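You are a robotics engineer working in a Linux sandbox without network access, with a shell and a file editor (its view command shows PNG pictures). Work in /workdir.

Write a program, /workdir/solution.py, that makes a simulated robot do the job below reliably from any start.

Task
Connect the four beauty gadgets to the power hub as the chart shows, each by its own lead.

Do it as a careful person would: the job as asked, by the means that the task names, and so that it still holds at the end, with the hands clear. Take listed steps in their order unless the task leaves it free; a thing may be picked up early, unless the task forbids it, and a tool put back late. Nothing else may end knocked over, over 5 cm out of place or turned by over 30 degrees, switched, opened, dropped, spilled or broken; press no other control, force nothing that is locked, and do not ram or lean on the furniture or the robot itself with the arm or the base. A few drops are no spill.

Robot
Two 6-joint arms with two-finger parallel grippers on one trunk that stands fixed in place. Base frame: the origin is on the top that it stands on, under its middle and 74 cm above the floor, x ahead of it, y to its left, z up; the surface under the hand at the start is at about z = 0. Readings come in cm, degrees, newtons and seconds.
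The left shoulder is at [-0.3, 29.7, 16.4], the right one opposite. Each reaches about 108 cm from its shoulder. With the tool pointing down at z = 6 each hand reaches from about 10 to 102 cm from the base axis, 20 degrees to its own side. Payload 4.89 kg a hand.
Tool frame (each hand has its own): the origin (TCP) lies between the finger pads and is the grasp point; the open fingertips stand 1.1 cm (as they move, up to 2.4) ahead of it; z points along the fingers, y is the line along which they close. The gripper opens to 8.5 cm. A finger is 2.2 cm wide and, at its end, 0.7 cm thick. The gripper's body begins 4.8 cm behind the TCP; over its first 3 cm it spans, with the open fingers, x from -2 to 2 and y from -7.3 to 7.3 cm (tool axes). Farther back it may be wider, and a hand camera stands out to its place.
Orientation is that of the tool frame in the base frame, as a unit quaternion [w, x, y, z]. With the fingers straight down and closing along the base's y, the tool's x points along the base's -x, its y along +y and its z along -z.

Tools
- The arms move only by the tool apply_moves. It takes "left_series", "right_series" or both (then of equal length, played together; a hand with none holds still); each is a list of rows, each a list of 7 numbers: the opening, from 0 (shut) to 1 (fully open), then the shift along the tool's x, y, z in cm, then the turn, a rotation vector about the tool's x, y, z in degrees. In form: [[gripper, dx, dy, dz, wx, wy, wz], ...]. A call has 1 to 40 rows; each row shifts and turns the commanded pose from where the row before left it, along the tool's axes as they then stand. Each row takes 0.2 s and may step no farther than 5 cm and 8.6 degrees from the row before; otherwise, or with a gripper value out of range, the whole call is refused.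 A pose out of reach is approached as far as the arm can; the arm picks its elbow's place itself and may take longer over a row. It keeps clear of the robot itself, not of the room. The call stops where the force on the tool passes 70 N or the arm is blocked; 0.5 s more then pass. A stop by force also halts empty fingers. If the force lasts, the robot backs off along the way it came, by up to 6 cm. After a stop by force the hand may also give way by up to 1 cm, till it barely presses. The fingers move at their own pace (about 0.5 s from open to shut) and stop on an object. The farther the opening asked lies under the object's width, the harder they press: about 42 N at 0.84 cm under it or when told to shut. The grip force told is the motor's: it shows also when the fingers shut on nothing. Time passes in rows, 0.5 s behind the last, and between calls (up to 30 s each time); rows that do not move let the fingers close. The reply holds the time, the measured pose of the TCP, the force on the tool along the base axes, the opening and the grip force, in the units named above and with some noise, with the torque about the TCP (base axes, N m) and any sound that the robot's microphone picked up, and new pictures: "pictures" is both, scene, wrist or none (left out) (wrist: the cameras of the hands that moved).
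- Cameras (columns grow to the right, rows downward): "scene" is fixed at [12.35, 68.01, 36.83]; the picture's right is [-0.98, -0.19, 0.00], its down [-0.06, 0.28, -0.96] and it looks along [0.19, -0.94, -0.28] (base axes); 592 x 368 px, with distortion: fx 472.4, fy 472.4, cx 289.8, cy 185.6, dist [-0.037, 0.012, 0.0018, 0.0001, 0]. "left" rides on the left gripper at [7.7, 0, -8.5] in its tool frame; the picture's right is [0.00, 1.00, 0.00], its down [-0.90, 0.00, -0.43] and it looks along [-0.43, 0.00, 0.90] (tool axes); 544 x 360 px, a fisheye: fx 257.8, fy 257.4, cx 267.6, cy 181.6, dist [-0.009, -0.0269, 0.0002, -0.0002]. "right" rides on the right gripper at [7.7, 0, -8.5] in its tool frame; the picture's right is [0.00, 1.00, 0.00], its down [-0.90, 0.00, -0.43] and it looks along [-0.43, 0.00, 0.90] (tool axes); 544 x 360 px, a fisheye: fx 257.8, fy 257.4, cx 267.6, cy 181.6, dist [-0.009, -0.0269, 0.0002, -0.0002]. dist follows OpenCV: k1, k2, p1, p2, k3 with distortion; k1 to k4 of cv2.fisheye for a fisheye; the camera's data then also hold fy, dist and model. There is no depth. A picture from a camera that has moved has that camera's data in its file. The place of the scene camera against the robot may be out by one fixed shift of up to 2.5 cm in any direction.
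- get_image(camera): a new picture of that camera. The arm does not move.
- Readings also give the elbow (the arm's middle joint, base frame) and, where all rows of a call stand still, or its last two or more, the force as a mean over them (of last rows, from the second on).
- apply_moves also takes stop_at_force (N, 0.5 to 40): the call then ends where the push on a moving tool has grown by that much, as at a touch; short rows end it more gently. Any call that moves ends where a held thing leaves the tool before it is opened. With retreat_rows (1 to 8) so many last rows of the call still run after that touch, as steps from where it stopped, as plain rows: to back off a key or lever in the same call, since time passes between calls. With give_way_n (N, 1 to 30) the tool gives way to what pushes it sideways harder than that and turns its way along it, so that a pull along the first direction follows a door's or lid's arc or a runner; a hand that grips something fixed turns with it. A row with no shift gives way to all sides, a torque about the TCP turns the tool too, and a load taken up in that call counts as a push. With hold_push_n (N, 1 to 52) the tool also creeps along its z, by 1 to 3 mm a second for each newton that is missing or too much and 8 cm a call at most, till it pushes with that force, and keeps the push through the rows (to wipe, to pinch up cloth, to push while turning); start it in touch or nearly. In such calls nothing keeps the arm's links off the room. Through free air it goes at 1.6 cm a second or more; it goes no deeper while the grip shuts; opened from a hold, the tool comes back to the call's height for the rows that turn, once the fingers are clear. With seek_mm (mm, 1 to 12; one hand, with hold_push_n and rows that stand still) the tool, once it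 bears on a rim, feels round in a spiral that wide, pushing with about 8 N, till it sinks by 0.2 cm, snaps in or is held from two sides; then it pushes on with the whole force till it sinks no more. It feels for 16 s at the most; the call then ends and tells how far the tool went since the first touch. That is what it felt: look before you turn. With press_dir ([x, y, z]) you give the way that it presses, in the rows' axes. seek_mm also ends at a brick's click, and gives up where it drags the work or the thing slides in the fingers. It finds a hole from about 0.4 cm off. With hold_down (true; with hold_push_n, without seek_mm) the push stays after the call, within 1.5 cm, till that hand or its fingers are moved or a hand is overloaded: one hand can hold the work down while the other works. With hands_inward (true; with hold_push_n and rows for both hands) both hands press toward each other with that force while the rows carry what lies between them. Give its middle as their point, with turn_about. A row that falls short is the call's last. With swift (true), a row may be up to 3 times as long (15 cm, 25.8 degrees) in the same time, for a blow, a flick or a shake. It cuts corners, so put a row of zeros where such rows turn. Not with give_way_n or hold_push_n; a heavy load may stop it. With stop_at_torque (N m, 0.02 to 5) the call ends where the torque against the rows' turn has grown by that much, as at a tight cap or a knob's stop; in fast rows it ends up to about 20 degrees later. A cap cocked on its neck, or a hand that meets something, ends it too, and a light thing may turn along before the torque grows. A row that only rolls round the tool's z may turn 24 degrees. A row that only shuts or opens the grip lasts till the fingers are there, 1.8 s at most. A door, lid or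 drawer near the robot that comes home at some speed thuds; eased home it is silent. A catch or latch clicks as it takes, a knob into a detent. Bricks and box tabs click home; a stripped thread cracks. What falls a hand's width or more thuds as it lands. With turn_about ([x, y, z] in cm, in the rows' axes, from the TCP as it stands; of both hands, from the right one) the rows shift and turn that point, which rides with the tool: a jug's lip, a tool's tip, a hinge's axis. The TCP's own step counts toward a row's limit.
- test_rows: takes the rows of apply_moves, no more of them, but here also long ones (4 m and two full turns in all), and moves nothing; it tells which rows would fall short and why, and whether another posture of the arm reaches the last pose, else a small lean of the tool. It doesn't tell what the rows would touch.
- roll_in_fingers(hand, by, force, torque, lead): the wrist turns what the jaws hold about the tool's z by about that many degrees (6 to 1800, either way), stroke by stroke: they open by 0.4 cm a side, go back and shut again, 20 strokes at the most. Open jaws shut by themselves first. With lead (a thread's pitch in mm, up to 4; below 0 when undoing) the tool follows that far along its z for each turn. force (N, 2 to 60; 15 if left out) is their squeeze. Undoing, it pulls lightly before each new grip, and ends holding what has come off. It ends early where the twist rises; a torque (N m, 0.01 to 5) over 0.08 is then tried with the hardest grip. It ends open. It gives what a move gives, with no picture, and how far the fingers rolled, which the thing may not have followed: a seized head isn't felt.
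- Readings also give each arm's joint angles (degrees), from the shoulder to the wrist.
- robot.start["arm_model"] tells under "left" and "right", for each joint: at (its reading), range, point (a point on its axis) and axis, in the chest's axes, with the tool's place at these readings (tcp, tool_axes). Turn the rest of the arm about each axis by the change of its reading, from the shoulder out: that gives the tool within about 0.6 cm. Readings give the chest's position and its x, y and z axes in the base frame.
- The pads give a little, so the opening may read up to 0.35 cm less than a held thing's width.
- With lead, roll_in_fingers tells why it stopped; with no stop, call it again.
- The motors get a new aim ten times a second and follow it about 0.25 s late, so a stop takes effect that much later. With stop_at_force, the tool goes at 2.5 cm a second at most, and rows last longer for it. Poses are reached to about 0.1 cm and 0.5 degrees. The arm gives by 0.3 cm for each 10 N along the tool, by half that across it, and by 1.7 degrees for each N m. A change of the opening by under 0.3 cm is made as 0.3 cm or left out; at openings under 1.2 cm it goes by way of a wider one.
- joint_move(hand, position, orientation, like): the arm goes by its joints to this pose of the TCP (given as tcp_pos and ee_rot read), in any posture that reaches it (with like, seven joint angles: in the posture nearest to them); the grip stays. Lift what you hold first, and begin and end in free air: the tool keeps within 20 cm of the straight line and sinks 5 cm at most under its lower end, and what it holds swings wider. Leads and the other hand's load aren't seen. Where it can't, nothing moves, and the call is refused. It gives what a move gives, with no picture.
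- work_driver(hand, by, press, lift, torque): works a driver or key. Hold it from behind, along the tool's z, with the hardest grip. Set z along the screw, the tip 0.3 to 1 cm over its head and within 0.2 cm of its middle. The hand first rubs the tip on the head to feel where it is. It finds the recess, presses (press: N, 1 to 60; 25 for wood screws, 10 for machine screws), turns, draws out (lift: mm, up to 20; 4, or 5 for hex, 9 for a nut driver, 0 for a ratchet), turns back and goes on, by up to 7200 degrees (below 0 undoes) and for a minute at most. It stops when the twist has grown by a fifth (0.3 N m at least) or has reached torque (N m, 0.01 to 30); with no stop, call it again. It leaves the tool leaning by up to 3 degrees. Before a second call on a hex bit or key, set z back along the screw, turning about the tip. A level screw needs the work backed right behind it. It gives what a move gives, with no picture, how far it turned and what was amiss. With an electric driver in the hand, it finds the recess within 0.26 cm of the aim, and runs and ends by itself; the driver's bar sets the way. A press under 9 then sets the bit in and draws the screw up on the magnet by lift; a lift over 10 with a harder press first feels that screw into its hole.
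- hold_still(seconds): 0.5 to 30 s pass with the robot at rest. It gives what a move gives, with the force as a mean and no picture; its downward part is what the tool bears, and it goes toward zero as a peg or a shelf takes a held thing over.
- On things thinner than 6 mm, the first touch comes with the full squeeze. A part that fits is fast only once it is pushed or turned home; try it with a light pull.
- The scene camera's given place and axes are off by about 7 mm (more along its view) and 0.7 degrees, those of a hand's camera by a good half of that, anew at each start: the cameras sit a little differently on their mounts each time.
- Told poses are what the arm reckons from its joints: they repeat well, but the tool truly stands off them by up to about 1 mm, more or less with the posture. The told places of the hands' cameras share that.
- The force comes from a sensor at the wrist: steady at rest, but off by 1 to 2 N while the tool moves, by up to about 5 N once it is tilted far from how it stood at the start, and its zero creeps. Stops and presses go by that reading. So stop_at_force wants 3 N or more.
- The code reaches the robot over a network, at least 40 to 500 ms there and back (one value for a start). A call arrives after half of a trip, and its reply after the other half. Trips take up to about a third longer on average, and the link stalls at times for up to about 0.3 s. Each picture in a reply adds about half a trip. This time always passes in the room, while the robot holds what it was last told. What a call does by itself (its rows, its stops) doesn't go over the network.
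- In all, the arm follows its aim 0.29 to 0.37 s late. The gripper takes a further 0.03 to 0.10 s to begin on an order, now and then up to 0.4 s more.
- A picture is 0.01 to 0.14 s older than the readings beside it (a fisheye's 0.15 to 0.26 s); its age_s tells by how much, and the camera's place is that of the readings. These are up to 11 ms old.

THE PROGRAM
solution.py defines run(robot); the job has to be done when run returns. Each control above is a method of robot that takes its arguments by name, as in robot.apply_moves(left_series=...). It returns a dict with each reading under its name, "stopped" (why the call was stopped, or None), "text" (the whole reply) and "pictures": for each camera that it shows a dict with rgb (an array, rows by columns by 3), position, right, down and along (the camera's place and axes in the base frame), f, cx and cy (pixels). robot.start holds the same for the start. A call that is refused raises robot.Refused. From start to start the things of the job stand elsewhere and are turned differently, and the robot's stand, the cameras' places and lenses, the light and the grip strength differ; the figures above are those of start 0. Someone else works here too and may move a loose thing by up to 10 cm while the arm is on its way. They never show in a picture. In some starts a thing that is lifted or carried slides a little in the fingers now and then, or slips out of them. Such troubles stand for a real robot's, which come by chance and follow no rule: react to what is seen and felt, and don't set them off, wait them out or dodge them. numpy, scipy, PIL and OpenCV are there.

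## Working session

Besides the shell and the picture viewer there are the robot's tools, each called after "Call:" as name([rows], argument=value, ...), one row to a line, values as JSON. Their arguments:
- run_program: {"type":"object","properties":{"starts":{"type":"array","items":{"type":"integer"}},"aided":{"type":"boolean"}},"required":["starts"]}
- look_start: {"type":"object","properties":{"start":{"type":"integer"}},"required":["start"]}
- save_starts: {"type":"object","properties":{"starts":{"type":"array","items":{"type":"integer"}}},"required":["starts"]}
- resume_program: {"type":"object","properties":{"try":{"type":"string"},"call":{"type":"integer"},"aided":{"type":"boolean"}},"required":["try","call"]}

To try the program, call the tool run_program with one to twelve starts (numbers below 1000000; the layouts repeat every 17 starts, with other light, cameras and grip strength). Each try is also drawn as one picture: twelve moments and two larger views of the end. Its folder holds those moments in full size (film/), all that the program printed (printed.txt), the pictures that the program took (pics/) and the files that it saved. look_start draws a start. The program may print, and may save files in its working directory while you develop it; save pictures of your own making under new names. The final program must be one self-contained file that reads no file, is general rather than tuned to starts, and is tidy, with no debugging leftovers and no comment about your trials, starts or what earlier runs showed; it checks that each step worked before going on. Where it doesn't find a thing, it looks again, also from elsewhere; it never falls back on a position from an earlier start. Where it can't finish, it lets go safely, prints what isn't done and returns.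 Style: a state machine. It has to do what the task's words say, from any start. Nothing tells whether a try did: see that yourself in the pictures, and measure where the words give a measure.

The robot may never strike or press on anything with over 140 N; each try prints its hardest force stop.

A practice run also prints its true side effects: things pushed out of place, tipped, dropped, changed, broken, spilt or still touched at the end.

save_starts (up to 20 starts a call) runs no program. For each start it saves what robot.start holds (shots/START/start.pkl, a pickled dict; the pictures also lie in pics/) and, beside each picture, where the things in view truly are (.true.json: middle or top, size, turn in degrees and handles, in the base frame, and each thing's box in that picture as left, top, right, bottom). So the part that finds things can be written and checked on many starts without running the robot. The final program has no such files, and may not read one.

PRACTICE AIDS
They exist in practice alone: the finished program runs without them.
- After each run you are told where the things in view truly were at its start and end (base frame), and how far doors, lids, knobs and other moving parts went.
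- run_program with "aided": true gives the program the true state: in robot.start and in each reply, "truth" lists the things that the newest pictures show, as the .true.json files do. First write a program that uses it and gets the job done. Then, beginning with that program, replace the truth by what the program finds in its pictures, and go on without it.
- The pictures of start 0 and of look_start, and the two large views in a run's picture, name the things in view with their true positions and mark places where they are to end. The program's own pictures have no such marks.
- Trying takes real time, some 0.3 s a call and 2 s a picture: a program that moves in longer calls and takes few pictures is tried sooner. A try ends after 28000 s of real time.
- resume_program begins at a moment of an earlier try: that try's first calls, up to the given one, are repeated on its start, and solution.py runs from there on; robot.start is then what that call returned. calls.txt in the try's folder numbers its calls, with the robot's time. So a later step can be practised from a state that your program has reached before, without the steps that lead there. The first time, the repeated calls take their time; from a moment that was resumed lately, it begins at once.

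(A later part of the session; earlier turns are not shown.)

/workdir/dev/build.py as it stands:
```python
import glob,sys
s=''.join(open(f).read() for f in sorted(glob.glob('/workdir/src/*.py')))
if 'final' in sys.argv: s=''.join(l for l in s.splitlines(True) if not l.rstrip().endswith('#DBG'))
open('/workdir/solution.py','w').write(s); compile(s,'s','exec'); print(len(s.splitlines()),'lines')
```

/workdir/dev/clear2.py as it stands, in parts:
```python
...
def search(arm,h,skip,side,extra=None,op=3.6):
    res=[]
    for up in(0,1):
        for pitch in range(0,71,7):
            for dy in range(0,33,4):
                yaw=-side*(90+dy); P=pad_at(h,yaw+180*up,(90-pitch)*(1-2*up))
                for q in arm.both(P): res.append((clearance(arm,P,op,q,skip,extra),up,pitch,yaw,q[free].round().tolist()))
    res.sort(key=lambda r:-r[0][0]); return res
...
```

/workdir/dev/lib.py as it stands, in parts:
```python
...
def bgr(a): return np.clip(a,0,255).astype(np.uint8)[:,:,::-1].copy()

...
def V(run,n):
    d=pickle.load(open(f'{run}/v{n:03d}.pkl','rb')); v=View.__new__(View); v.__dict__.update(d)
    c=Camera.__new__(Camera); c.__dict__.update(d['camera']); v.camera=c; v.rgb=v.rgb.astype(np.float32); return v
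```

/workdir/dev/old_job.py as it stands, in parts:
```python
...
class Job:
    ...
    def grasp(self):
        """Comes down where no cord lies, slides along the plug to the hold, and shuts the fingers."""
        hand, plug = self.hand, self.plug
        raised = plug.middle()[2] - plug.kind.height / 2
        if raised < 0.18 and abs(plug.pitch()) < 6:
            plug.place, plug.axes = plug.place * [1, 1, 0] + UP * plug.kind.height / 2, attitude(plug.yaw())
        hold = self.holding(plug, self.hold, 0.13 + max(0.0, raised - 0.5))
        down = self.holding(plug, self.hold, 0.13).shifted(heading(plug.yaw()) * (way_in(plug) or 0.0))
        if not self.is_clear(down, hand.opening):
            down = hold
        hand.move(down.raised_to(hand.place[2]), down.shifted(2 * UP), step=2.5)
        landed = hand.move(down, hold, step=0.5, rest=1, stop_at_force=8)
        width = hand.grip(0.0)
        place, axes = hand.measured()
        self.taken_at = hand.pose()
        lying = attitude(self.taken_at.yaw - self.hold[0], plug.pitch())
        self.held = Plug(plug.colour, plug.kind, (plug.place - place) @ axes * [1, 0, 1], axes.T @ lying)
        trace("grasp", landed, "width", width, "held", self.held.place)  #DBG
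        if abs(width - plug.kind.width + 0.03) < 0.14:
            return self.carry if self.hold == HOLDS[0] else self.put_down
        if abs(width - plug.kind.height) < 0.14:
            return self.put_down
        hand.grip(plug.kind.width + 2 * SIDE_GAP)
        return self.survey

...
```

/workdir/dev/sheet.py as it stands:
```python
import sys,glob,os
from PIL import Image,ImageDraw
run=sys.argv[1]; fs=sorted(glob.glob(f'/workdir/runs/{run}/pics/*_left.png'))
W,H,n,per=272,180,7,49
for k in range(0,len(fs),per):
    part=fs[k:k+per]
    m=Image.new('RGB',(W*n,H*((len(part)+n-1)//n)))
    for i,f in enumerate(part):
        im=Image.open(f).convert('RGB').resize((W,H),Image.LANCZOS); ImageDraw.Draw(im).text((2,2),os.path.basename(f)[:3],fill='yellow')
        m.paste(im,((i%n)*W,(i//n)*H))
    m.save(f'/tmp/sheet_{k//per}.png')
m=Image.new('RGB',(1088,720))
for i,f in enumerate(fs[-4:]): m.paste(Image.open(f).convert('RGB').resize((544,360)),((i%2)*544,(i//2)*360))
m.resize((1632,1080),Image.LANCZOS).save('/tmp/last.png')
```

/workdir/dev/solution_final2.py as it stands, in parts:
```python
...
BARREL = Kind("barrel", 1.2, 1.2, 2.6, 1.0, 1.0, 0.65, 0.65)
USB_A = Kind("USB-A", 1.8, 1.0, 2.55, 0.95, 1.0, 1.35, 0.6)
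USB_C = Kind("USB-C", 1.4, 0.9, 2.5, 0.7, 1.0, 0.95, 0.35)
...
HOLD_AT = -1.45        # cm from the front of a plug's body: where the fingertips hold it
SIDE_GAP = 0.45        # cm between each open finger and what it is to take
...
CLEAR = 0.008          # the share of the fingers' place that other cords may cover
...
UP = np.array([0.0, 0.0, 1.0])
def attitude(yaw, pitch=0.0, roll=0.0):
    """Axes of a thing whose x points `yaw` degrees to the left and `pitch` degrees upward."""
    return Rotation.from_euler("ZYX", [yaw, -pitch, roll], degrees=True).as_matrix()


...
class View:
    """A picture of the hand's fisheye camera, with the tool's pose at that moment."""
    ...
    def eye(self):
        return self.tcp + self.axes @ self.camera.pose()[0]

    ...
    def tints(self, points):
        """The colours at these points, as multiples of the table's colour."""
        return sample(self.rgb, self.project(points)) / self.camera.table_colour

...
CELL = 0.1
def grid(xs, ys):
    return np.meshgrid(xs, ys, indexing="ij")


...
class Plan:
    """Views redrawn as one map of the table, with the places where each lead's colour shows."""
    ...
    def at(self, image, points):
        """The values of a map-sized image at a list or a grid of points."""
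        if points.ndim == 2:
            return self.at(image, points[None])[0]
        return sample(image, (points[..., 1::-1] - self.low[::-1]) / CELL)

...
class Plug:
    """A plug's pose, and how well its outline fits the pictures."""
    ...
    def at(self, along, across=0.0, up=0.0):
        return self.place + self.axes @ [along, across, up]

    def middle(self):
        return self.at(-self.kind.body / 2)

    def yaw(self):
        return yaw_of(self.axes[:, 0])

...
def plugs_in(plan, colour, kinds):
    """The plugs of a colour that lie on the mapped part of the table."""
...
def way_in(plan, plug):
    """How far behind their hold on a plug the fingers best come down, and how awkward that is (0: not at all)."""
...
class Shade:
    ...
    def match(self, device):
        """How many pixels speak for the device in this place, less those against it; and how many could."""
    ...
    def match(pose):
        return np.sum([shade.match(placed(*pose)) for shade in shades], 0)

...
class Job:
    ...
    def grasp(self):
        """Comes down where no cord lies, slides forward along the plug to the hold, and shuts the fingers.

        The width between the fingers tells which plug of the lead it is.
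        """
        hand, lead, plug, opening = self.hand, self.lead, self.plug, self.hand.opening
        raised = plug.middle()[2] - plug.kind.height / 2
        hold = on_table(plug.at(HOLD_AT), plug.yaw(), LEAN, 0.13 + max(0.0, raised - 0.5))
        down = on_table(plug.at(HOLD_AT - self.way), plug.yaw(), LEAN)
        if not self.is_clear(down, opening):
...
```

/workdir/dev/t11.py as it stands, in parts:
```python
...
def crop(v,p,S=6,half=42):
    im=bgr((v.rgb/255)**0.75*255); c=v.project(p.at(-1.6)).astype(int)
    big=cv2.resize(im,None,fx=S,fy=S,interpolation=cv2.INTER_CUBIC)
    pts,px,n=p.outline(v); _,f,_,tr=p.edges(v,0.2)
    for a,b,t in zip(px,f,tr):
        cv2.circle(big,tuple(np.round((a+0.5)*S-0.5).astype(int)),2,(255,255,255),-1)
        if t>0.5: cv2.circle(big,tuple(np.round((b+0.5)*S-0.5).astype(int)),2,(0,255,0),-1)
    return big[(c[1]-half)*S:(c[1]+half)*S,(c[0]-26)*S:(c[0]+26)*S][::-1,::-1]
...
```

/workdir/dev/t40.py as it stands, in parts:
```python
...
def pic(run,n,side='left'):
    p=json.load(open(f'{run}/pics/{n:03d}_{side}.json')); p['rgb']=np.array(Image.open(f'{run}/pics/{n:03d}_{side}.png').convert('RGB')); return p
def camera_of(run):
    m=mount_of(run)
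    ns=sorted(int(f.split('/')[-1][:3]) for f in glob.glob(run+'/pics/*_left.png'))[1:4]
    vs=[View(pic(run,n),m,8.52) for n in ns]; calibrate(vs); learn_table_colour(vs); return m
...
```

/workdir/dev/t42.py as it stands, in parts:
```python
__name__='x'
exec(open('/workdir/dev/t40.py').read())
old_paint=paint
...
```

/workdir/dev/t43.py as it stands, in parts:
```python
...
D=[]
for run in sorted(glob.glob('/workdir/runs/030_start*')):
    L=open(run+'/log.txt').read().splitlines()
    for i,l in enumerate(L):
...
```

View /tmp/sheet_0.png

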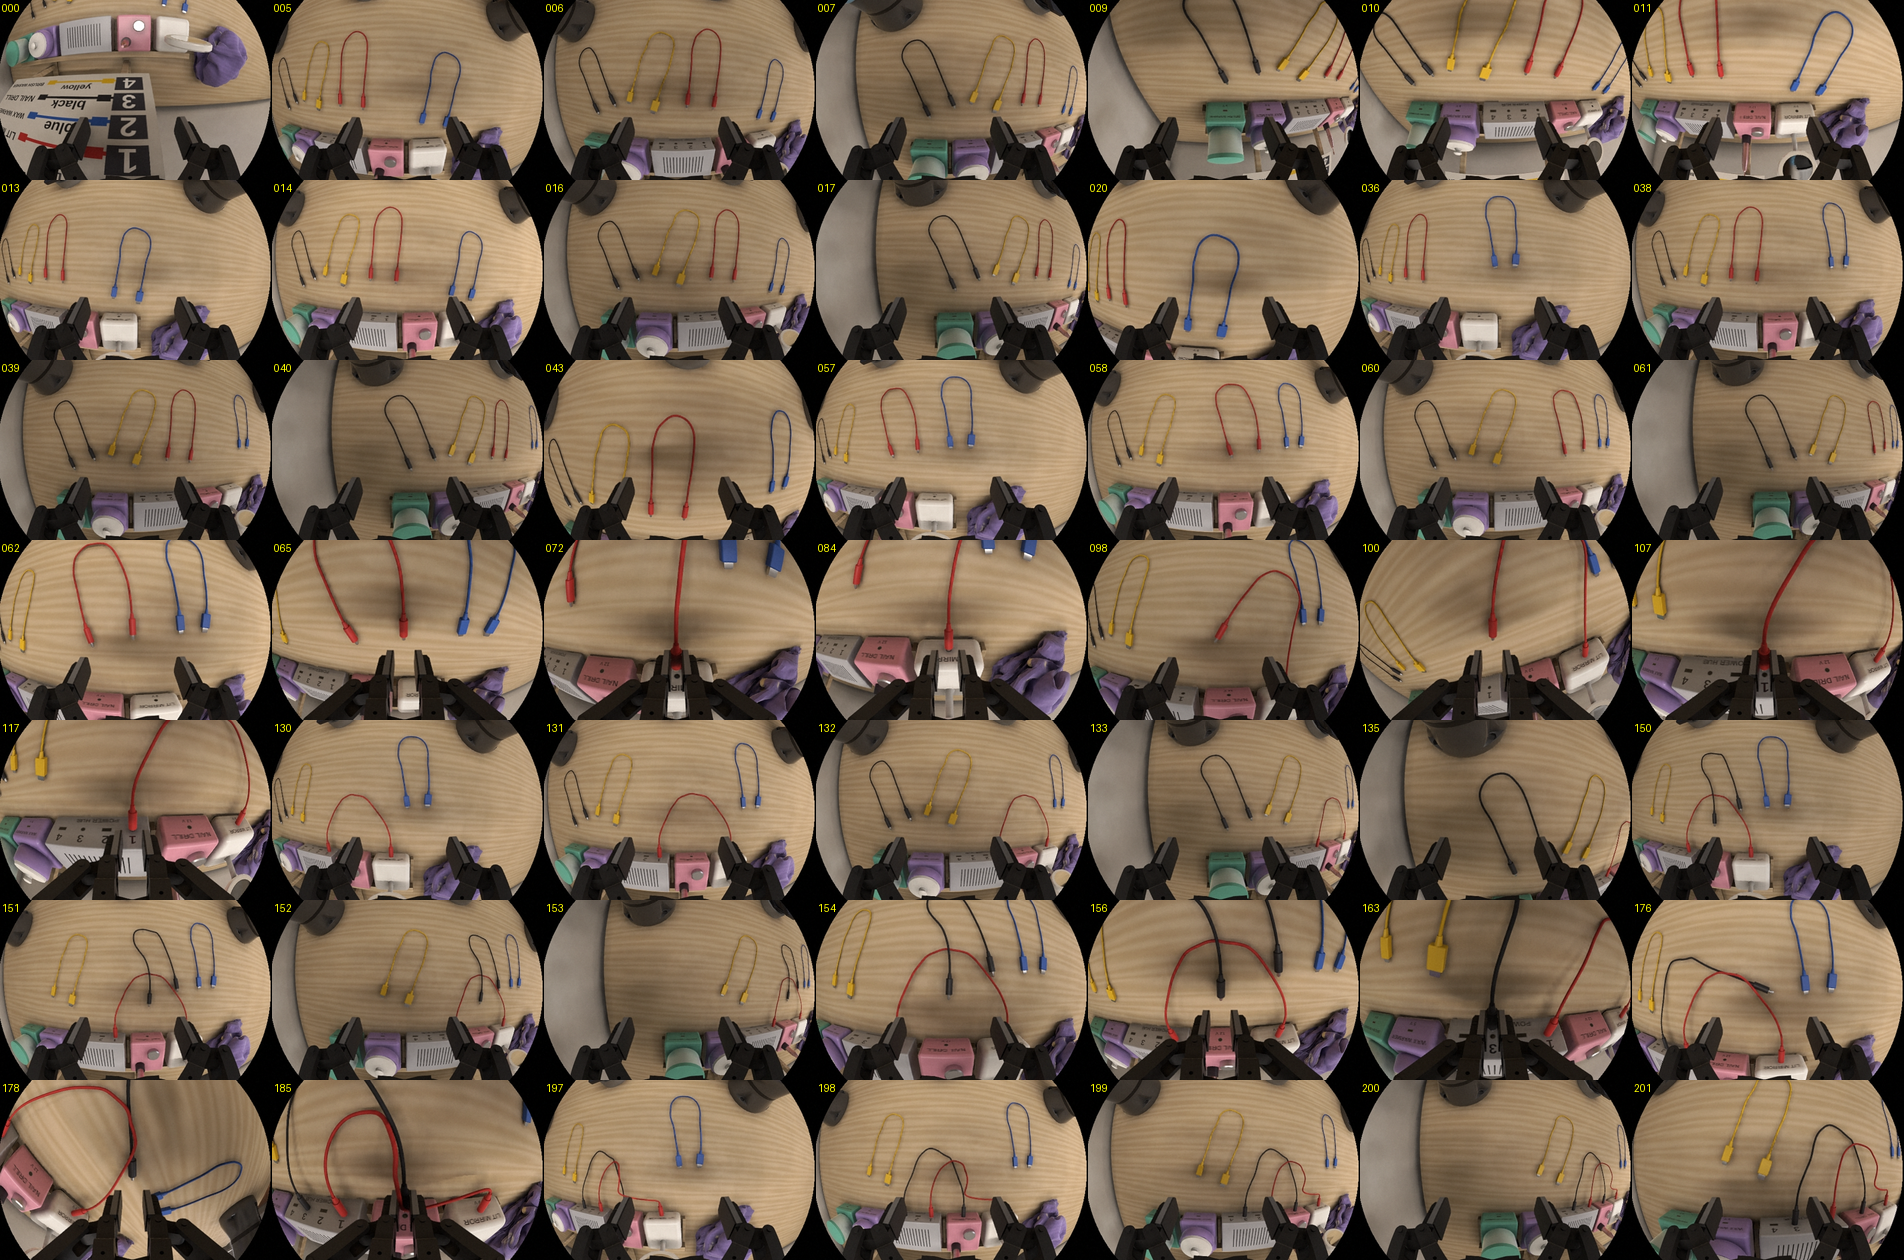

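View /tmp/last.png

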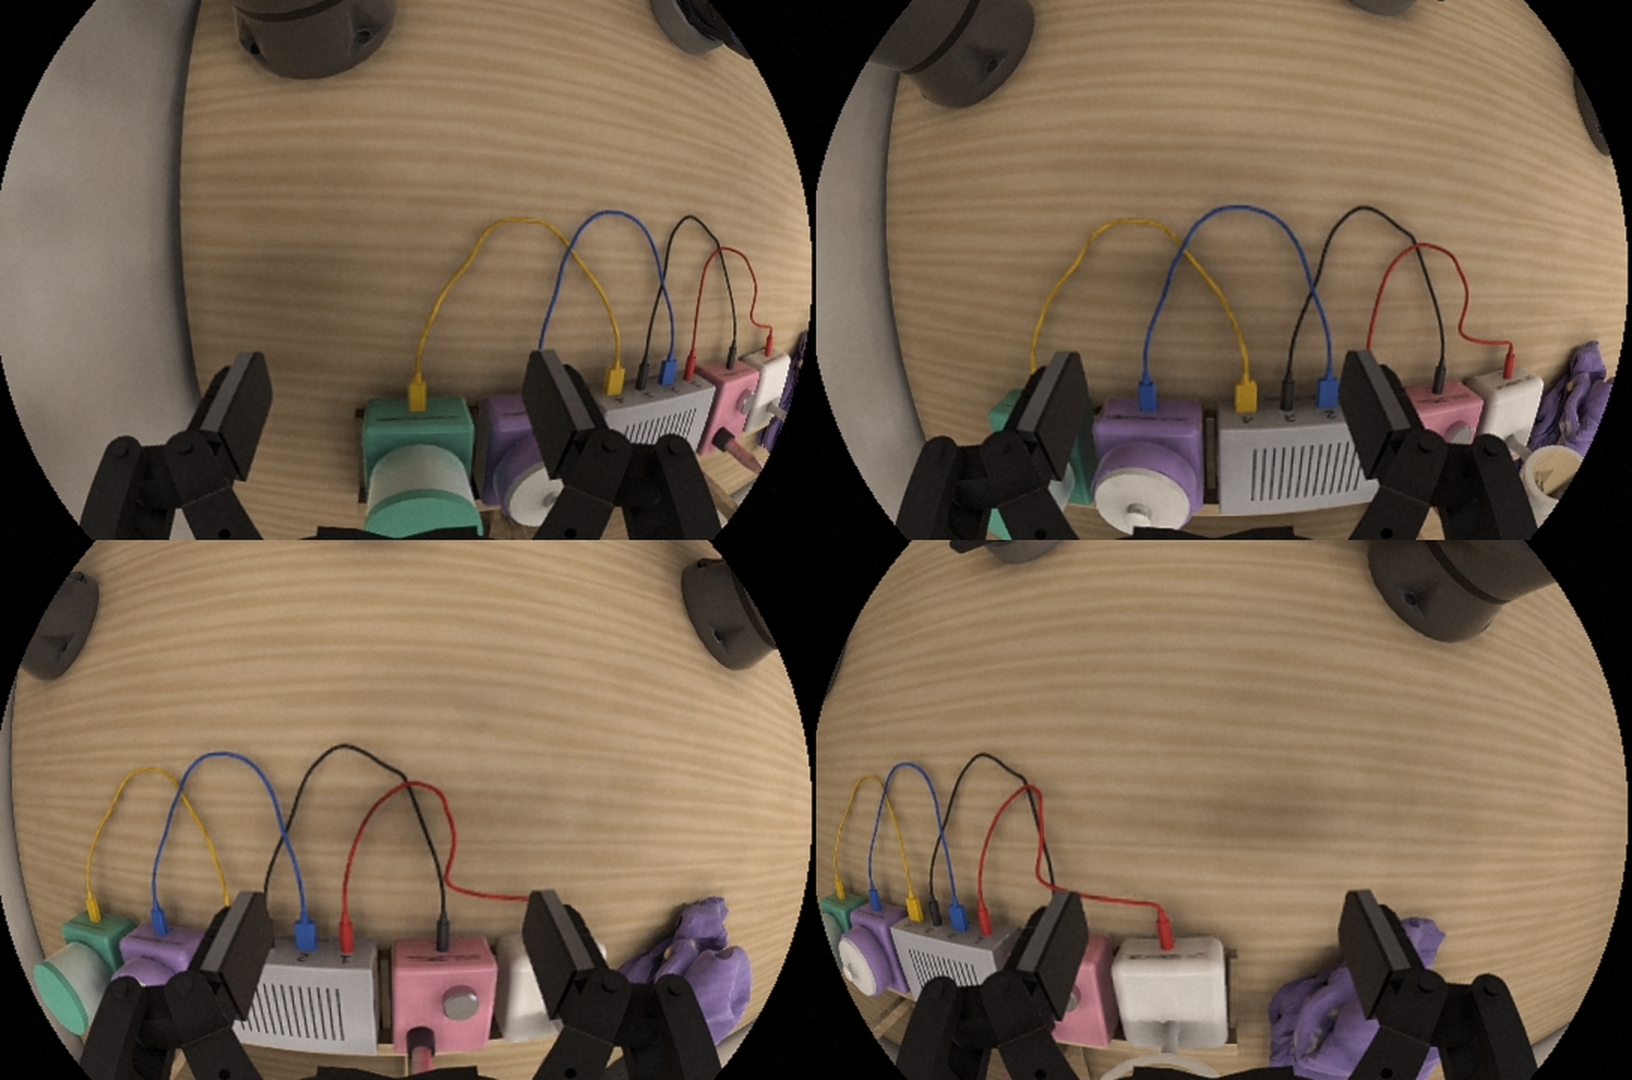

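```bash
cd /workdir; sed -n '/^def clutter/,$p' src/25_cords.py; python3 - <<'E'
from PIL import Image
m=Image.new('RGB',(1800,1200))
r='runs/033_start210/pics/'
for i,(n,b) in enumerate([(176,(150,110,400,360)),(178,(160,80,380,300)),(185,(150,100,410,360)),(197,(230,210,370,350)),(130,(170,210,310,350)),(198,(300,200,460,360))]):
    m.paste(Image.open(f'{r}{n}_left.png').convert('RGB').crop(b).resize((600,600),Image.LANCZOS).point(lambda v:min(255,int(v*1.3))),((i%3)*600,(i//3)*600))
m.save('/tmp/z.png')
E
sed -n 150,185p runs/033_start210/calls.txt | tr '\n' ';'
```

```text
def clutter(plan, colour, place, yaw, width):
    """How much cord lies where the open fingers would stand around a thing of this width (0 to 1)."""
    xs, ys = grid(np.arange(-1.3, 1.31, CELL), np.linspace(-1, 1, 41) * (width / 2 + SIDE_GAP + 0.85))
    points = place + np.stack([xs, ys, 0 * xs], -1) @ attitude(yaw).T
    own = plan.at(plan.masks[colour], points)
    foreign = plan.at(plan.leads, points) - own
    return float(np.mean(foreign * (np.abs(ys) > width / 2 - 0.2) + own * (np.abs(ys) > width / 2 + 0.4)))


def way_in(plan, plug):
    """How far behind their hold on a plug the fingers best come down, and how awkward that is (0: not at all)."""
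    def trouble(shift):
        covered = clutter(plan, plug.colour, plug.at(HOLD_AT - shift), plug.yaw(), plug.kind.width)
        return 0.3 * shift + (covered > CLEAR) * (3 + 30 * covered)

    shift = min(np.arange(0, 6.1, 0.5), key=trouble)
    return float(shift), trouble(shift)


class End:
    """One end of a connection: a device's port and the lead that belongs in it."""

    def __init__(self, colour, device, number):
        self.colour, self.device, self.number = colour, device, number
        self.kind = device.model.ports[number][1]
        self.taken = self.home = False

    def port(self):
        return self.device.port(self.number)

    def plug(self):
        """The plug as it sits when it is home."""
        return Plug(self.colour, self.kind, self.port(), attitude(self.device.yaw))

    def __str__(self):
        port = f"port {self.number + 1} of the " if self.device.model is HUB else "the "
        return f"the {self.colour} lead in {port}{self.device.model.name}"


class Lead:
    """A lead: its two ends, and what was last seen of it on the table."""

    def __init__(self, colour, hub, number, gadget):
        self.colour, self.ends = colour, [End(colour, hub, number), End(colour, gadget, 0)]
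        self.plugs, self.line, self.failed_holds = [], None, []
        self.moves = self.tries = 0

    def open_ends(self):
        return [end for end in self.ends if not end.taken]

    def is_loose(self):
        return len(self.open_ends()) == 2

    def ports(self):
        """The places of those of its ports that were found, the left one first."""
        return sorted((end.port() for end in self.ends if end.device.is_found()), key=lambda port: -port[1])

    def loop(self):
        """The corners of the part of the table that the lead covers once it is in."""
        ports = self.ports()
        return ports + [port - [7, 0, 0] for port in ports] + [np.mean(ports, 0) - [16.5, y, 0] for y in (-3, 3)]

    def plugs_on(self, plan):
        """The lead's plugs that lie on the table, the surest first."""
        seated = np.array([end.plug().at(along) for end in self.ends if end.taken for along in (0, -1, -2, -3)])

        def is_seated(plug):
            places = plug.view.at_height(plug.view.project(seated), 0.5)
            return np.linalg.norm(places - plug.middle(), axis=1).min() < 1.3

        plugs = plugs_in(plan, self.colour, {end.kind for end in self.open_ends()})
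        plugs = [plug for plug in plugs if plug.sureness > 0.15 and (self.is_loose() or not is_seated(plug))]
        return sorted(plugs, key=lambda plug: -plug.sureness)[:len(self.open_ends())]

    def find(self, plan):
        """Finds the free plugs and the cord: anticlockwise if it is loose, else from its free end."""
        self.plugs = sorted(self.plugs_on(plan), key=lambda plug: -plug.place[1])
        line = self.line = follow_cord(plan, self.colour, self.plugs)
        if line is None:
            return
        if self.is_loose():
            backward = cv2.contourArea(line[:, :2].astype(np.float32), True) < 0
        else:
            port = next(end.port() for end in self.ends if end.taken)
            backward = not self.plugs and np.diff(np.linalg.norm(line[[0, -1]] - port, axis=1))[0] > 0
        self.line = line[::-1] if backward else line

    def is_found(self):
        if self.is_loose():
            return self.line is not None and len(self.line) * STEP > 0.88 * LEAD_LENGTH
        return bool(self.plugs)

    def handle(self):
        """The point of the line to move the lead by: its middle, or close behind the one free plug."""
        return len(self.line) // 2 if self.is_loose() else min(round(8 / STEP), len(self.line) - 1)

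    def holds(self, plan, aside):
        """Points of the line with room for the fingers, with the cord's heading there.

        Those come first that lie `aside` cm from the handle; places where a hold has failed are left out.
        """
        indices = [index for index in range(30, len(self.line) - 30, 3)
                   if all(np.linalg.norm(self.line[index] - place) > 2.0 for place in self.failed_holds)]
        indices.sort(key=lambda index: abs(abs(index - self.handle()) * STEP - aside))
        for index in indices[:40 if self.is_loose() else 14]:
            tangent = yaw_of(self.line[index + 4] - self.line[index - 4])
            if clutter(plan, self.colour, self.line[index], tangent, CORD_ROOM) < CLEAR:
                yield index, tangent
150 374.7 s apply_moves;151 376.0 s apply_moves;152 378.9 s apply_moves;153 383.4 s apply_moves;154 385.7 s apply_moves;155 387.1 s apply_moves;156 388.9 s apply_moves;157 390.5 s apply_moves;158 392.0 s apply_moves;159 393.5 s apply_moves;160 394.8 s apply_moves;161 396.1 s apply_moves;162 397.4 s apply_moves;163 398.9 s apply_moves;164 399.8 s apply_moves;165 402.1 s apply_moves;166 404.2 s apply_moves;167 406.4 s apply_moves;168 408.7 s apply_moves;169 411.8 s apply_moves;170 412.0 s test_rows;171 414.7 s apply_moves;172 416.1 s apply_moves;173 418.0 s apply_moves;174 419.3 s apply_moves;175 422.2 s apply_moves;176 425.2 s apply_moves;177 427.4 s apply_moves;178 428.7 s apply_moves;179 430.4 s apply_moves;180 431.9 s apply_moves;181 433.4 s apply_moves;182 434.9 s apply_moves;183 436.2 s apply_moves;184 437.5 s apply_moves;185 438.6 s apply_moves;
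```

View /tmp/z.png

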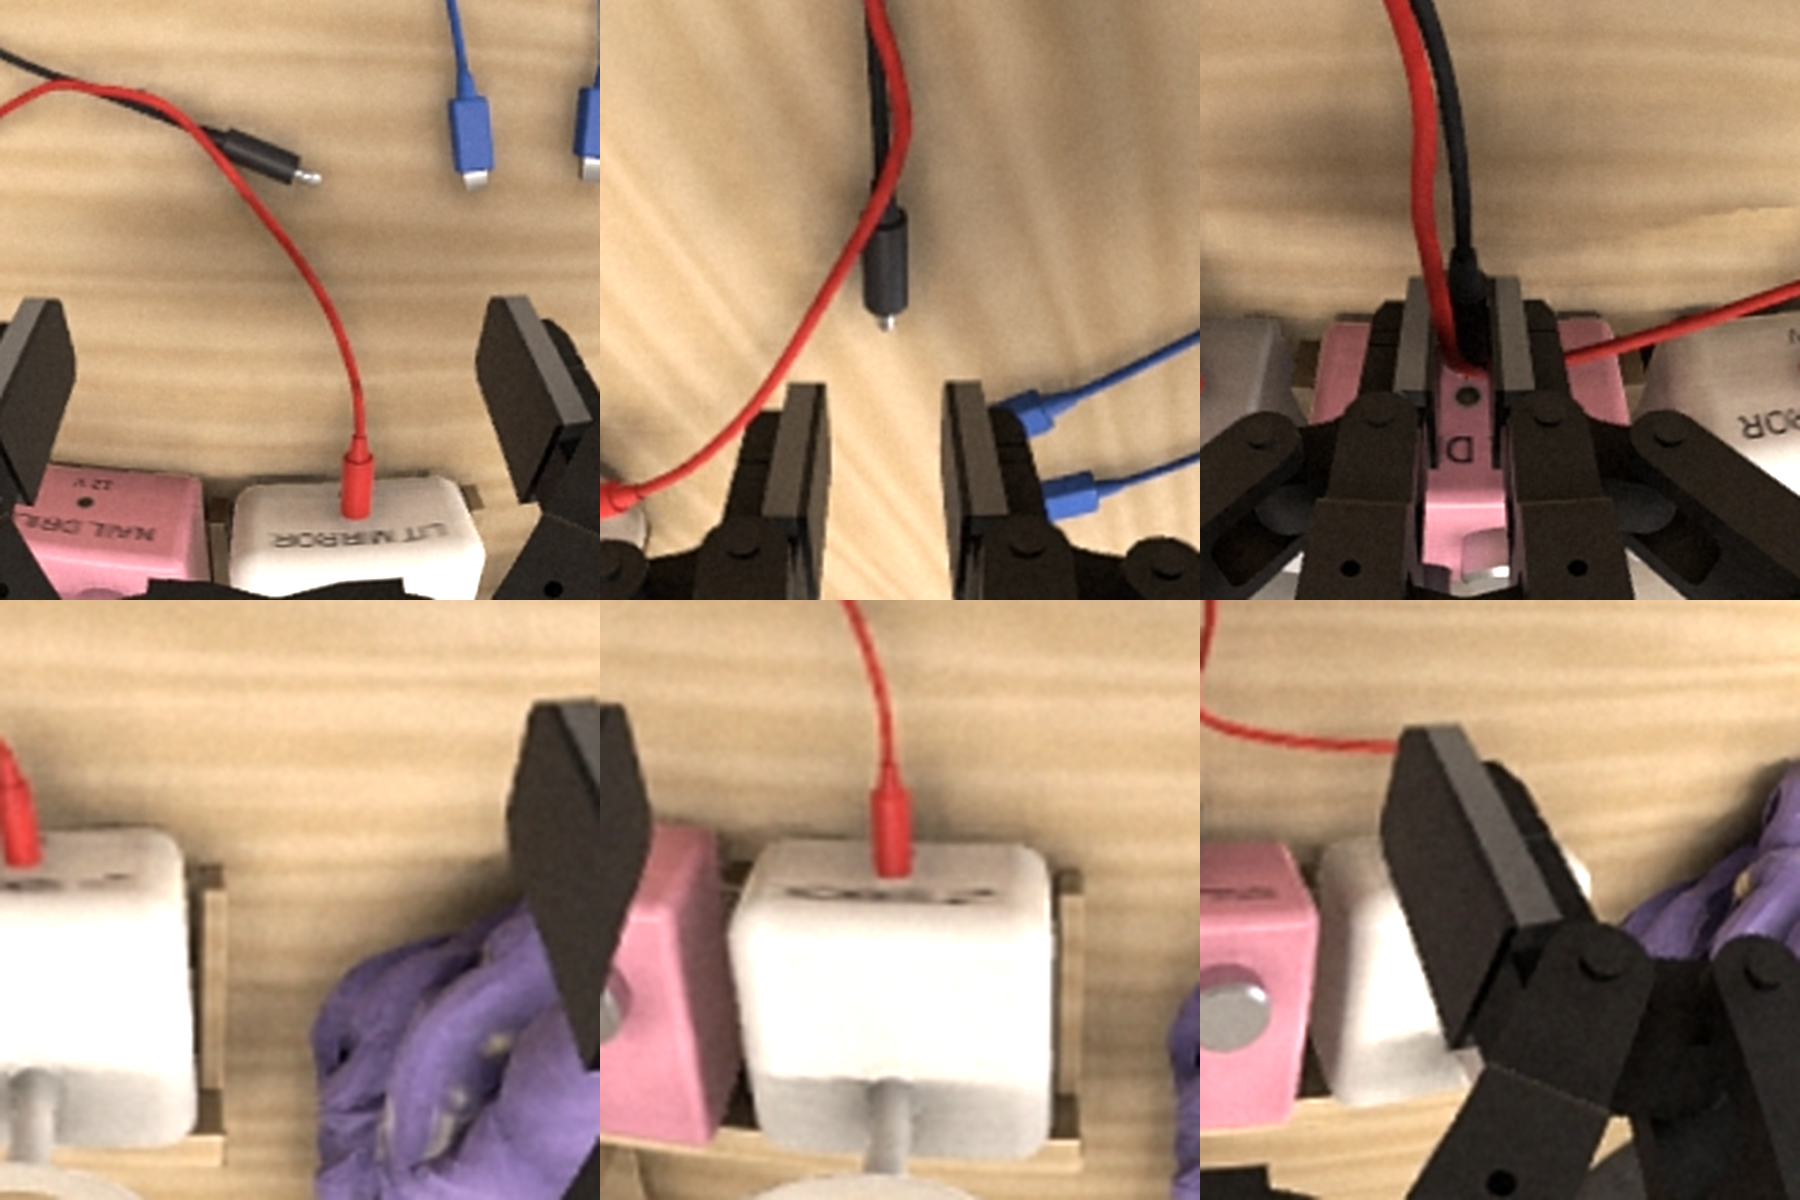

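```bash
cd /workdir; cat > dev/t44.py <<'E'
__name__='x'
exec(open('/workdir/dev/t40.py').read())
def parts(plan, colour, place, yaw, width):
    xs, ys = grid(np.arange(-1.3, 1.31, CELL), np.linspace(-1, 1, 41) * (width / 2 + SIDE_GAP + 0.85))
    points = place + np.stack([xs, ys, 0 * xs], -1) @ attitude(yaw).T
    own = plan.at(plan.masks[colour], points)
    foreign = plan.at(plan.leads, points) - own
    return float(np.mean(foreign * (np.abs(ys) > width / 2 - 0.2) + own * (np.abs(ys) > width / 2 + 0.4))), float(np.mean(foreign*(np.abs(ys) <= width / 2 - 0.2)))
def way2(plan,plug,lo=-4,inner=True):
    def trouble(shift):
        a,b = parts(plan, plug.colour, plug.at(HOLD_AT - shift), plug.yaw(), plug.kind.width); covered=a+b*inner
        return 0.3 * max(shift,-1.5*shift) + (covered > CLEAR) * (3 + 30 * covered)
    shift = min(np.arange(lo, 6.1, 0.5), key=trouble)
    return float(shift), round(trouble(shift),2)
KINDS={k.name:k for k in (BARREL,USB_A,USB_C)}
cases=[]
for run in sorted(glob.glob('/workdir/runs/030_start*')+glob.glob('/workdir/runs/024_start*')+glob.glob('/workdir/runs/020_start*')):
    L=open(run+'/log.txt').read().splitlines()
    for i,l in enumerate(L):
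        m=re.match(r'\[(\d+)\] plug (\S+) (\[.*?\]) ypr (\[.*?\])',l)
        c=re.search(r'== (\w+) plug',L[i-1]) if m else None
        if c:
            n=int(m.group(1)); pl=np.array(eval(m.group(3))); y=eval(m.group(4))[0]
            try: v=V(run,n-1)
            except Exception: continue
            cases.append((run[14:],n,v,Plug(c.group(1),KINDS[m.group(2)],pl,attitude(y))))
run='/workdir/runs/033_start210'; m=camera_of(run); v=View(pic(run,176),m,8.52)
plan=Plan([v],v.eye()-14,v.eye()+[12,14,0]); p=max(plugs_in(plan,'black',[BARREL]),key=lambda p:p.sureness); cases.append(('210',176,v,p))
tiles=[];inn=[]
for name,n,v,plug in cases:
    was=plug.middle(); plan=Plan([v],was-13,was+13)
    o=way_in(plan,plug); w=way2(plan,plug); 
    b=parts(plan, plug.colour, plug.at(HOLD_AT - o[0]), plug.yaw(), plug.kind.width); inn.append(b[1])
    if o[0]!=w[0] or abs(o[1]-w[1])>0.5:
        print(len(tiles),name,n,plug.colour,plug.kind.name,'old',o[0],round(o[1],2),np.round(b,3),'new',w)
        xs,ys=grid(np.arange(-10,6,0.05),np.arange(-5,5,0.05)); P=plug.place*[1,1,0]+0.5*UP+np.stack([xs,ys,0*xs],-1)@attitude(plug.yaw()).T
        im=bgr(v.tints(P)*[170,140,105])
        for s,c in ((o[0],(0,0,255)),(w[0],(0,255,0))):
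            for side in (-1,1):
                a=plug.kind.width/2+SIDE_GAP
                cv2.rectangle(im,(int((side*a+5)*20),int((HOLD_AT-s-1.1+10)*20)),(int((side*(a+.8)+5)*20),int((HOLD_AT-s+1.1+10)*20)),c,1)
        cv2.putText(im,str(len(tiles)),(2,14),0,0.5,(0,255,255)); tiles.append(im)
print(len(cases),'cases; inner>0.002:',np.sum(np.array(inn)>0.002),'inner>0.008:',np.sum(np.array(inn)>0.008))
while len(tiles)%9: tiles.append(tiles[0]*0)
cv2.imwrite('/tmp/z.png',np.vstack([np.hstack(tiles[i:i+9]) for i in range(0,len(tiles),9)]))
E
python3 dev/t44.py
```

```text
0 020_start8 50 black barrel old 0.0 0.0 [0.001 0.017] new (-1.0, np.float64(0.45))
1 024_start63 66 black barrel old 0.0 0.0 [0.    0.011] new (1.0, np.float64(0.3))
2 024_start63 70 black barrel old 0.0 0.0 [0.    0.012] new (-0.5, np.float64(0.22))
3 030_start106 55 black barrel old 0.0 0.0 [0.    0.012] new (-1.0, np.float64(0.45))
4 030_start106 77 blue USB-A old 3.0 0.9 [0.002 0.   ] new (-1.5, np.float64(0.68))
5 030_start107 45 black barrel old 0.0 0.0 [0.    0.017] new (0.5, np.float64(0.15))
6 030_start108 37 black barrel old 0.0 0.0 [0.    0.012] new (1.5, np.float64(0.45))
7 030_start109 42 black barrel old 0.0 0.0 [0.    0.009] new (0.5, np.float64(0.15))
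8 030_start46 69 black barrel old 0.0 0.0 [0.   0.01] new (-1.0, np.float64(0.45))
9 210 176 black barrel old 5.5 1.65 [0.008 0.128] new (-3.0, np.float64(1.35))
162 cases; inner>0.002: 18 inner>0.008: 9
```

View /tmp/z.png

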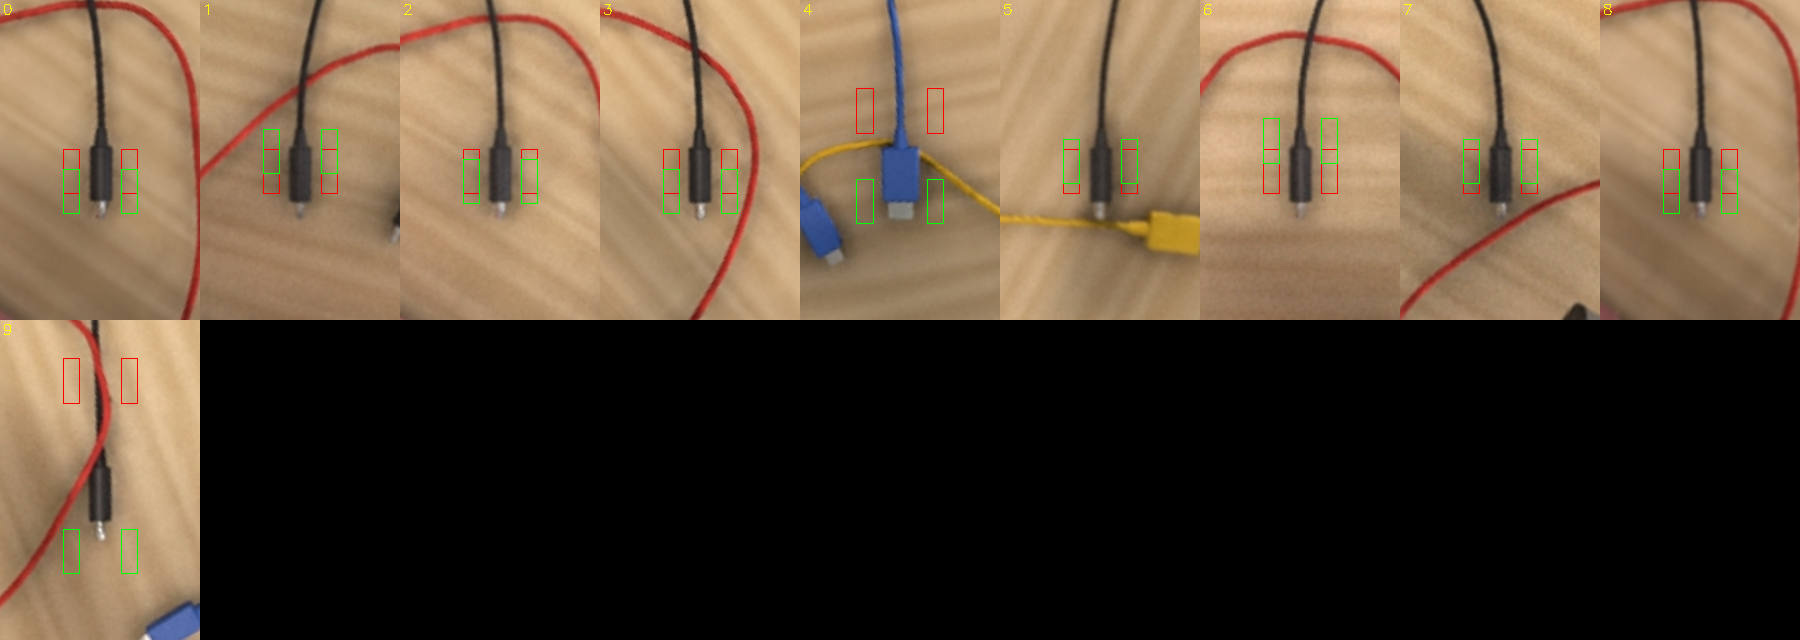

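```bash
cd /workdir; python3 - <<'E'
p='src/25_cords.py'; s=open(p).read()
def rep(old,new):
    global s
    assert s.count(old)==1,old; s=s.replace(old,new)
rep('''    """How much cord lies where the open fingers would stand around a thing of this width (0 to 1)."""''',
    '''    """How much cord lies where the open fingers would stand around a thing of this width (0 to 1).

    Another lead between the fingers counts too, but less, since a glint on the thing can look like one.
    """''')
rep('''    foreign = plan.at(plan.leads, points) - own
    return float(np.mean(foreign * (np.abs(ys) > width / 2 - 0.2) + own * (np.abs(ys) > width / 2 + 0.4)))''',
'''    foreign = (plan.at(plan.leads, points) - own) * np.where(np.abs(ys) > width / 2 - 0.2, 1.0, 0.2)
    return float(np.mean(foreign + own * (np.abs(ys) > width / 2 + 0.4)))''')
rep('''    """How far behind their hold on a plug the fingers best come down, and how awkward that is (0: not at all)."""''',
    '''    """How far behind their hold on a plug the fingers best come down, and how awkward that is (0: not at all).

    Where there is no room behind the plug, they come down in front of it.
    """''')
rep('''        return 0.3 * shift + (covered > CLEAR) * (3 + 30 * covered)''','''        return 0.3 * abs(shift) + 1.5 * (shift < 0) + (covered > CLEAR) * (3 + 30 * covered)''')
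rep('''np.arange(0, 6.1, 0.5), key=trouble''','''np.arange(-4, 6.1, 0.5), key=trouble''')
open(p,'w').write(s)
p='src/50_job.py'; s=open(p).read()
rep('slides forward along the plug to the hold','slides along the plug to the hold')
open(p,'w').write(s)
E
sed -e 's/def way2(plan,plug,lo=-4,inner=True)/def way2(plan,plug,lo=0,inner=False)/' -e 's/o=way_in(plan,plug); w=way2(plan,plug);/w=way_in(plan,plug); o=way2(plan,plug);/' dev/t44.py > dev/t45.py; python3 dev/t45.py; python3 dev/build.py final; diff dev/solution_final2.py solution.py; cp solution.py dev/solution_final3.py
```

```text
0 210 176 black barrel old 5.5 1.65 [0.008 0.128] new (-3.0, np.float64(2.4))
162 cases; inner>0.002: 18 inner>0.008: 9
1661 lines
554c554,557
<     """How much cord lies where the open fingers would stand around a thing of this width (0 to 1)."""
---
>     """How much cord lies where the open fingers would stand around a thing of this width (0 to 1).
> 
>     Another lead between the fingers counts too, but less, since a glint on the thing can look like one.
>     """
558,559c561,562
<     foreign = plan.at(plan.leads, points) - own
<     return float(np.mean(foreign * (np.abs(ys) > width / 2 - 0.2) + own * (np.abs(ys) > width / 2 + 0.4)))
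---
>     foreign = (plan.at(plan.leads, points) - own) * np.where(np.abs(ys) > width / 2 - 0.2, 1.0, 0.2)
>     return float(np.mean(foreign + own * (np.abs(ys) > width / 2 + 0.4)))
563c566,569
<     """How far behind their hold on a plug the fingers best come down, and how awkward that is (0: not at all)."""
---
>     """How far behind their hold on a plug the fingers best come down, and how awkward that is (0: not at all).
> 
>     Where there is no room behind the plug, they come down in front of it.
>     """
566c572
<         return 0.3 * shift + (covered > CLEAR) * (3 + 30 * covered)
---
>         return 0.3 * abs(shift) + 1.5 * (shift < 0) + (covered > CLEAR) * (3 + 30 * covered)
568c574
<     shift = min(np.arange(0, 6.1, 0.5), key=trouble)
---
>     shift = min(np.arange(-4, 6.1, 0.5), key=trouble)
1453c1459
<         """Comes down where no cord lies, slides forward along the plug to the hold, and shuts the fingers.
---
>         """Comes down where no cord lies, slides along the plug to the hold, and shuts the fingers.
```

Call:
run_program(starts=[210])

```text
start 210: the program ran to its end; ended at 626 s after 276 calls; force stops 0; side effects: none; picture: runs/034_start210/film.png
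truly, at the start (base frame, cm): red lead middle [21.2, -2.8, 0.2]; red plug middle [31.3, -7.3, 0.6], turned -96.0 degrees; red plug middle [32.0, -0.5, 0.6], turned -96.0 degrees; blue lead middle [26.7, 19.9, 0.2]; blue plug middle [37.7, 21.3, 0.5], turned -101.0 degrees; blue plug middle [36.3, 14.6, 0.5], turned -101.0 degrees; black lead middle [23.2, -34.4, 0.2]; black plug middle [34.2, -33.4, 0.6], turned -67.0 degrees; black plug middle [31.5, -27.2, 0.6], turned -67.0 degrees; yellow lead middle [21.9, -15.0, 0.2]; yellow plug middle [33.0, -15.4, 0.5], turned -110.0 degrees; yellow plug middle [30.5, -21.7, 0.5], turned -110.0 degrees; brush washer middle [47.5, -33.0, 7.1], turned -90.0 degrees; wax warmer middle [47.5, -22.4, 6.3], turned -90.0 degrees; nail drill middle [47.5, 5.2, 9.4], turned -90.0 degrees; lit mirror middle [47.5, 15.8, 10.5], turned -90.0 degrees
truly, at the end (base frame, cm): red lead middle [31.7, 6.3, 1.3]; red plug middle [41.3, -3.1, 3.0], turned -91.0 degrees; red plug middle [41.3, 15.8, 2.9], turned -90.0 degrees; blue lead middle [31.5, -13.9, 2.0]; blue plug middle [41.2, -6.7, 3.0], turned -90.0 degrees; blue plug middle [41.1, -22.4, 3.0], turned -91.0 degrees; black lead middle [31.3, -2.7, 1.5]; black plug middle [41.2, -10.3, 3.0], turned -91.0 degrees; yellow lead middle [31.8, -23.4, 1.5]; yellow plug middle [41.2, -13.9, 3.0], turned -89.0 degrees; yellow plug middle [41.1, -33.0, 3.0], turned -90.0 degrees; lit mirror middle [47.6, 15.8, 10.5], turned -90.0 degrees; nail drill middle [47.6, 5.2, 9.4], turned -90.0 degrees; purple pyjama top middle [52.8, 34.8, 4.4], its own corners (two of the hem, then the upper outer ends) [[62.2, 35.6, 0.4], [51.8, 32.9, 0.2], [60.9, 47.6, 1.2], [59.7, 28.8, 0.1]], the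 middle of its top edge [41.8, 37.9, 0.4], 12% lying open; power hub middle [47.6, -8.5, 3.1], turned -90.0 degrees
```

```bash
cd /workdir; cat runs/034_*/printed.txt; python3 dev/sheet.py 034_start210
```

```text
(no output)
```

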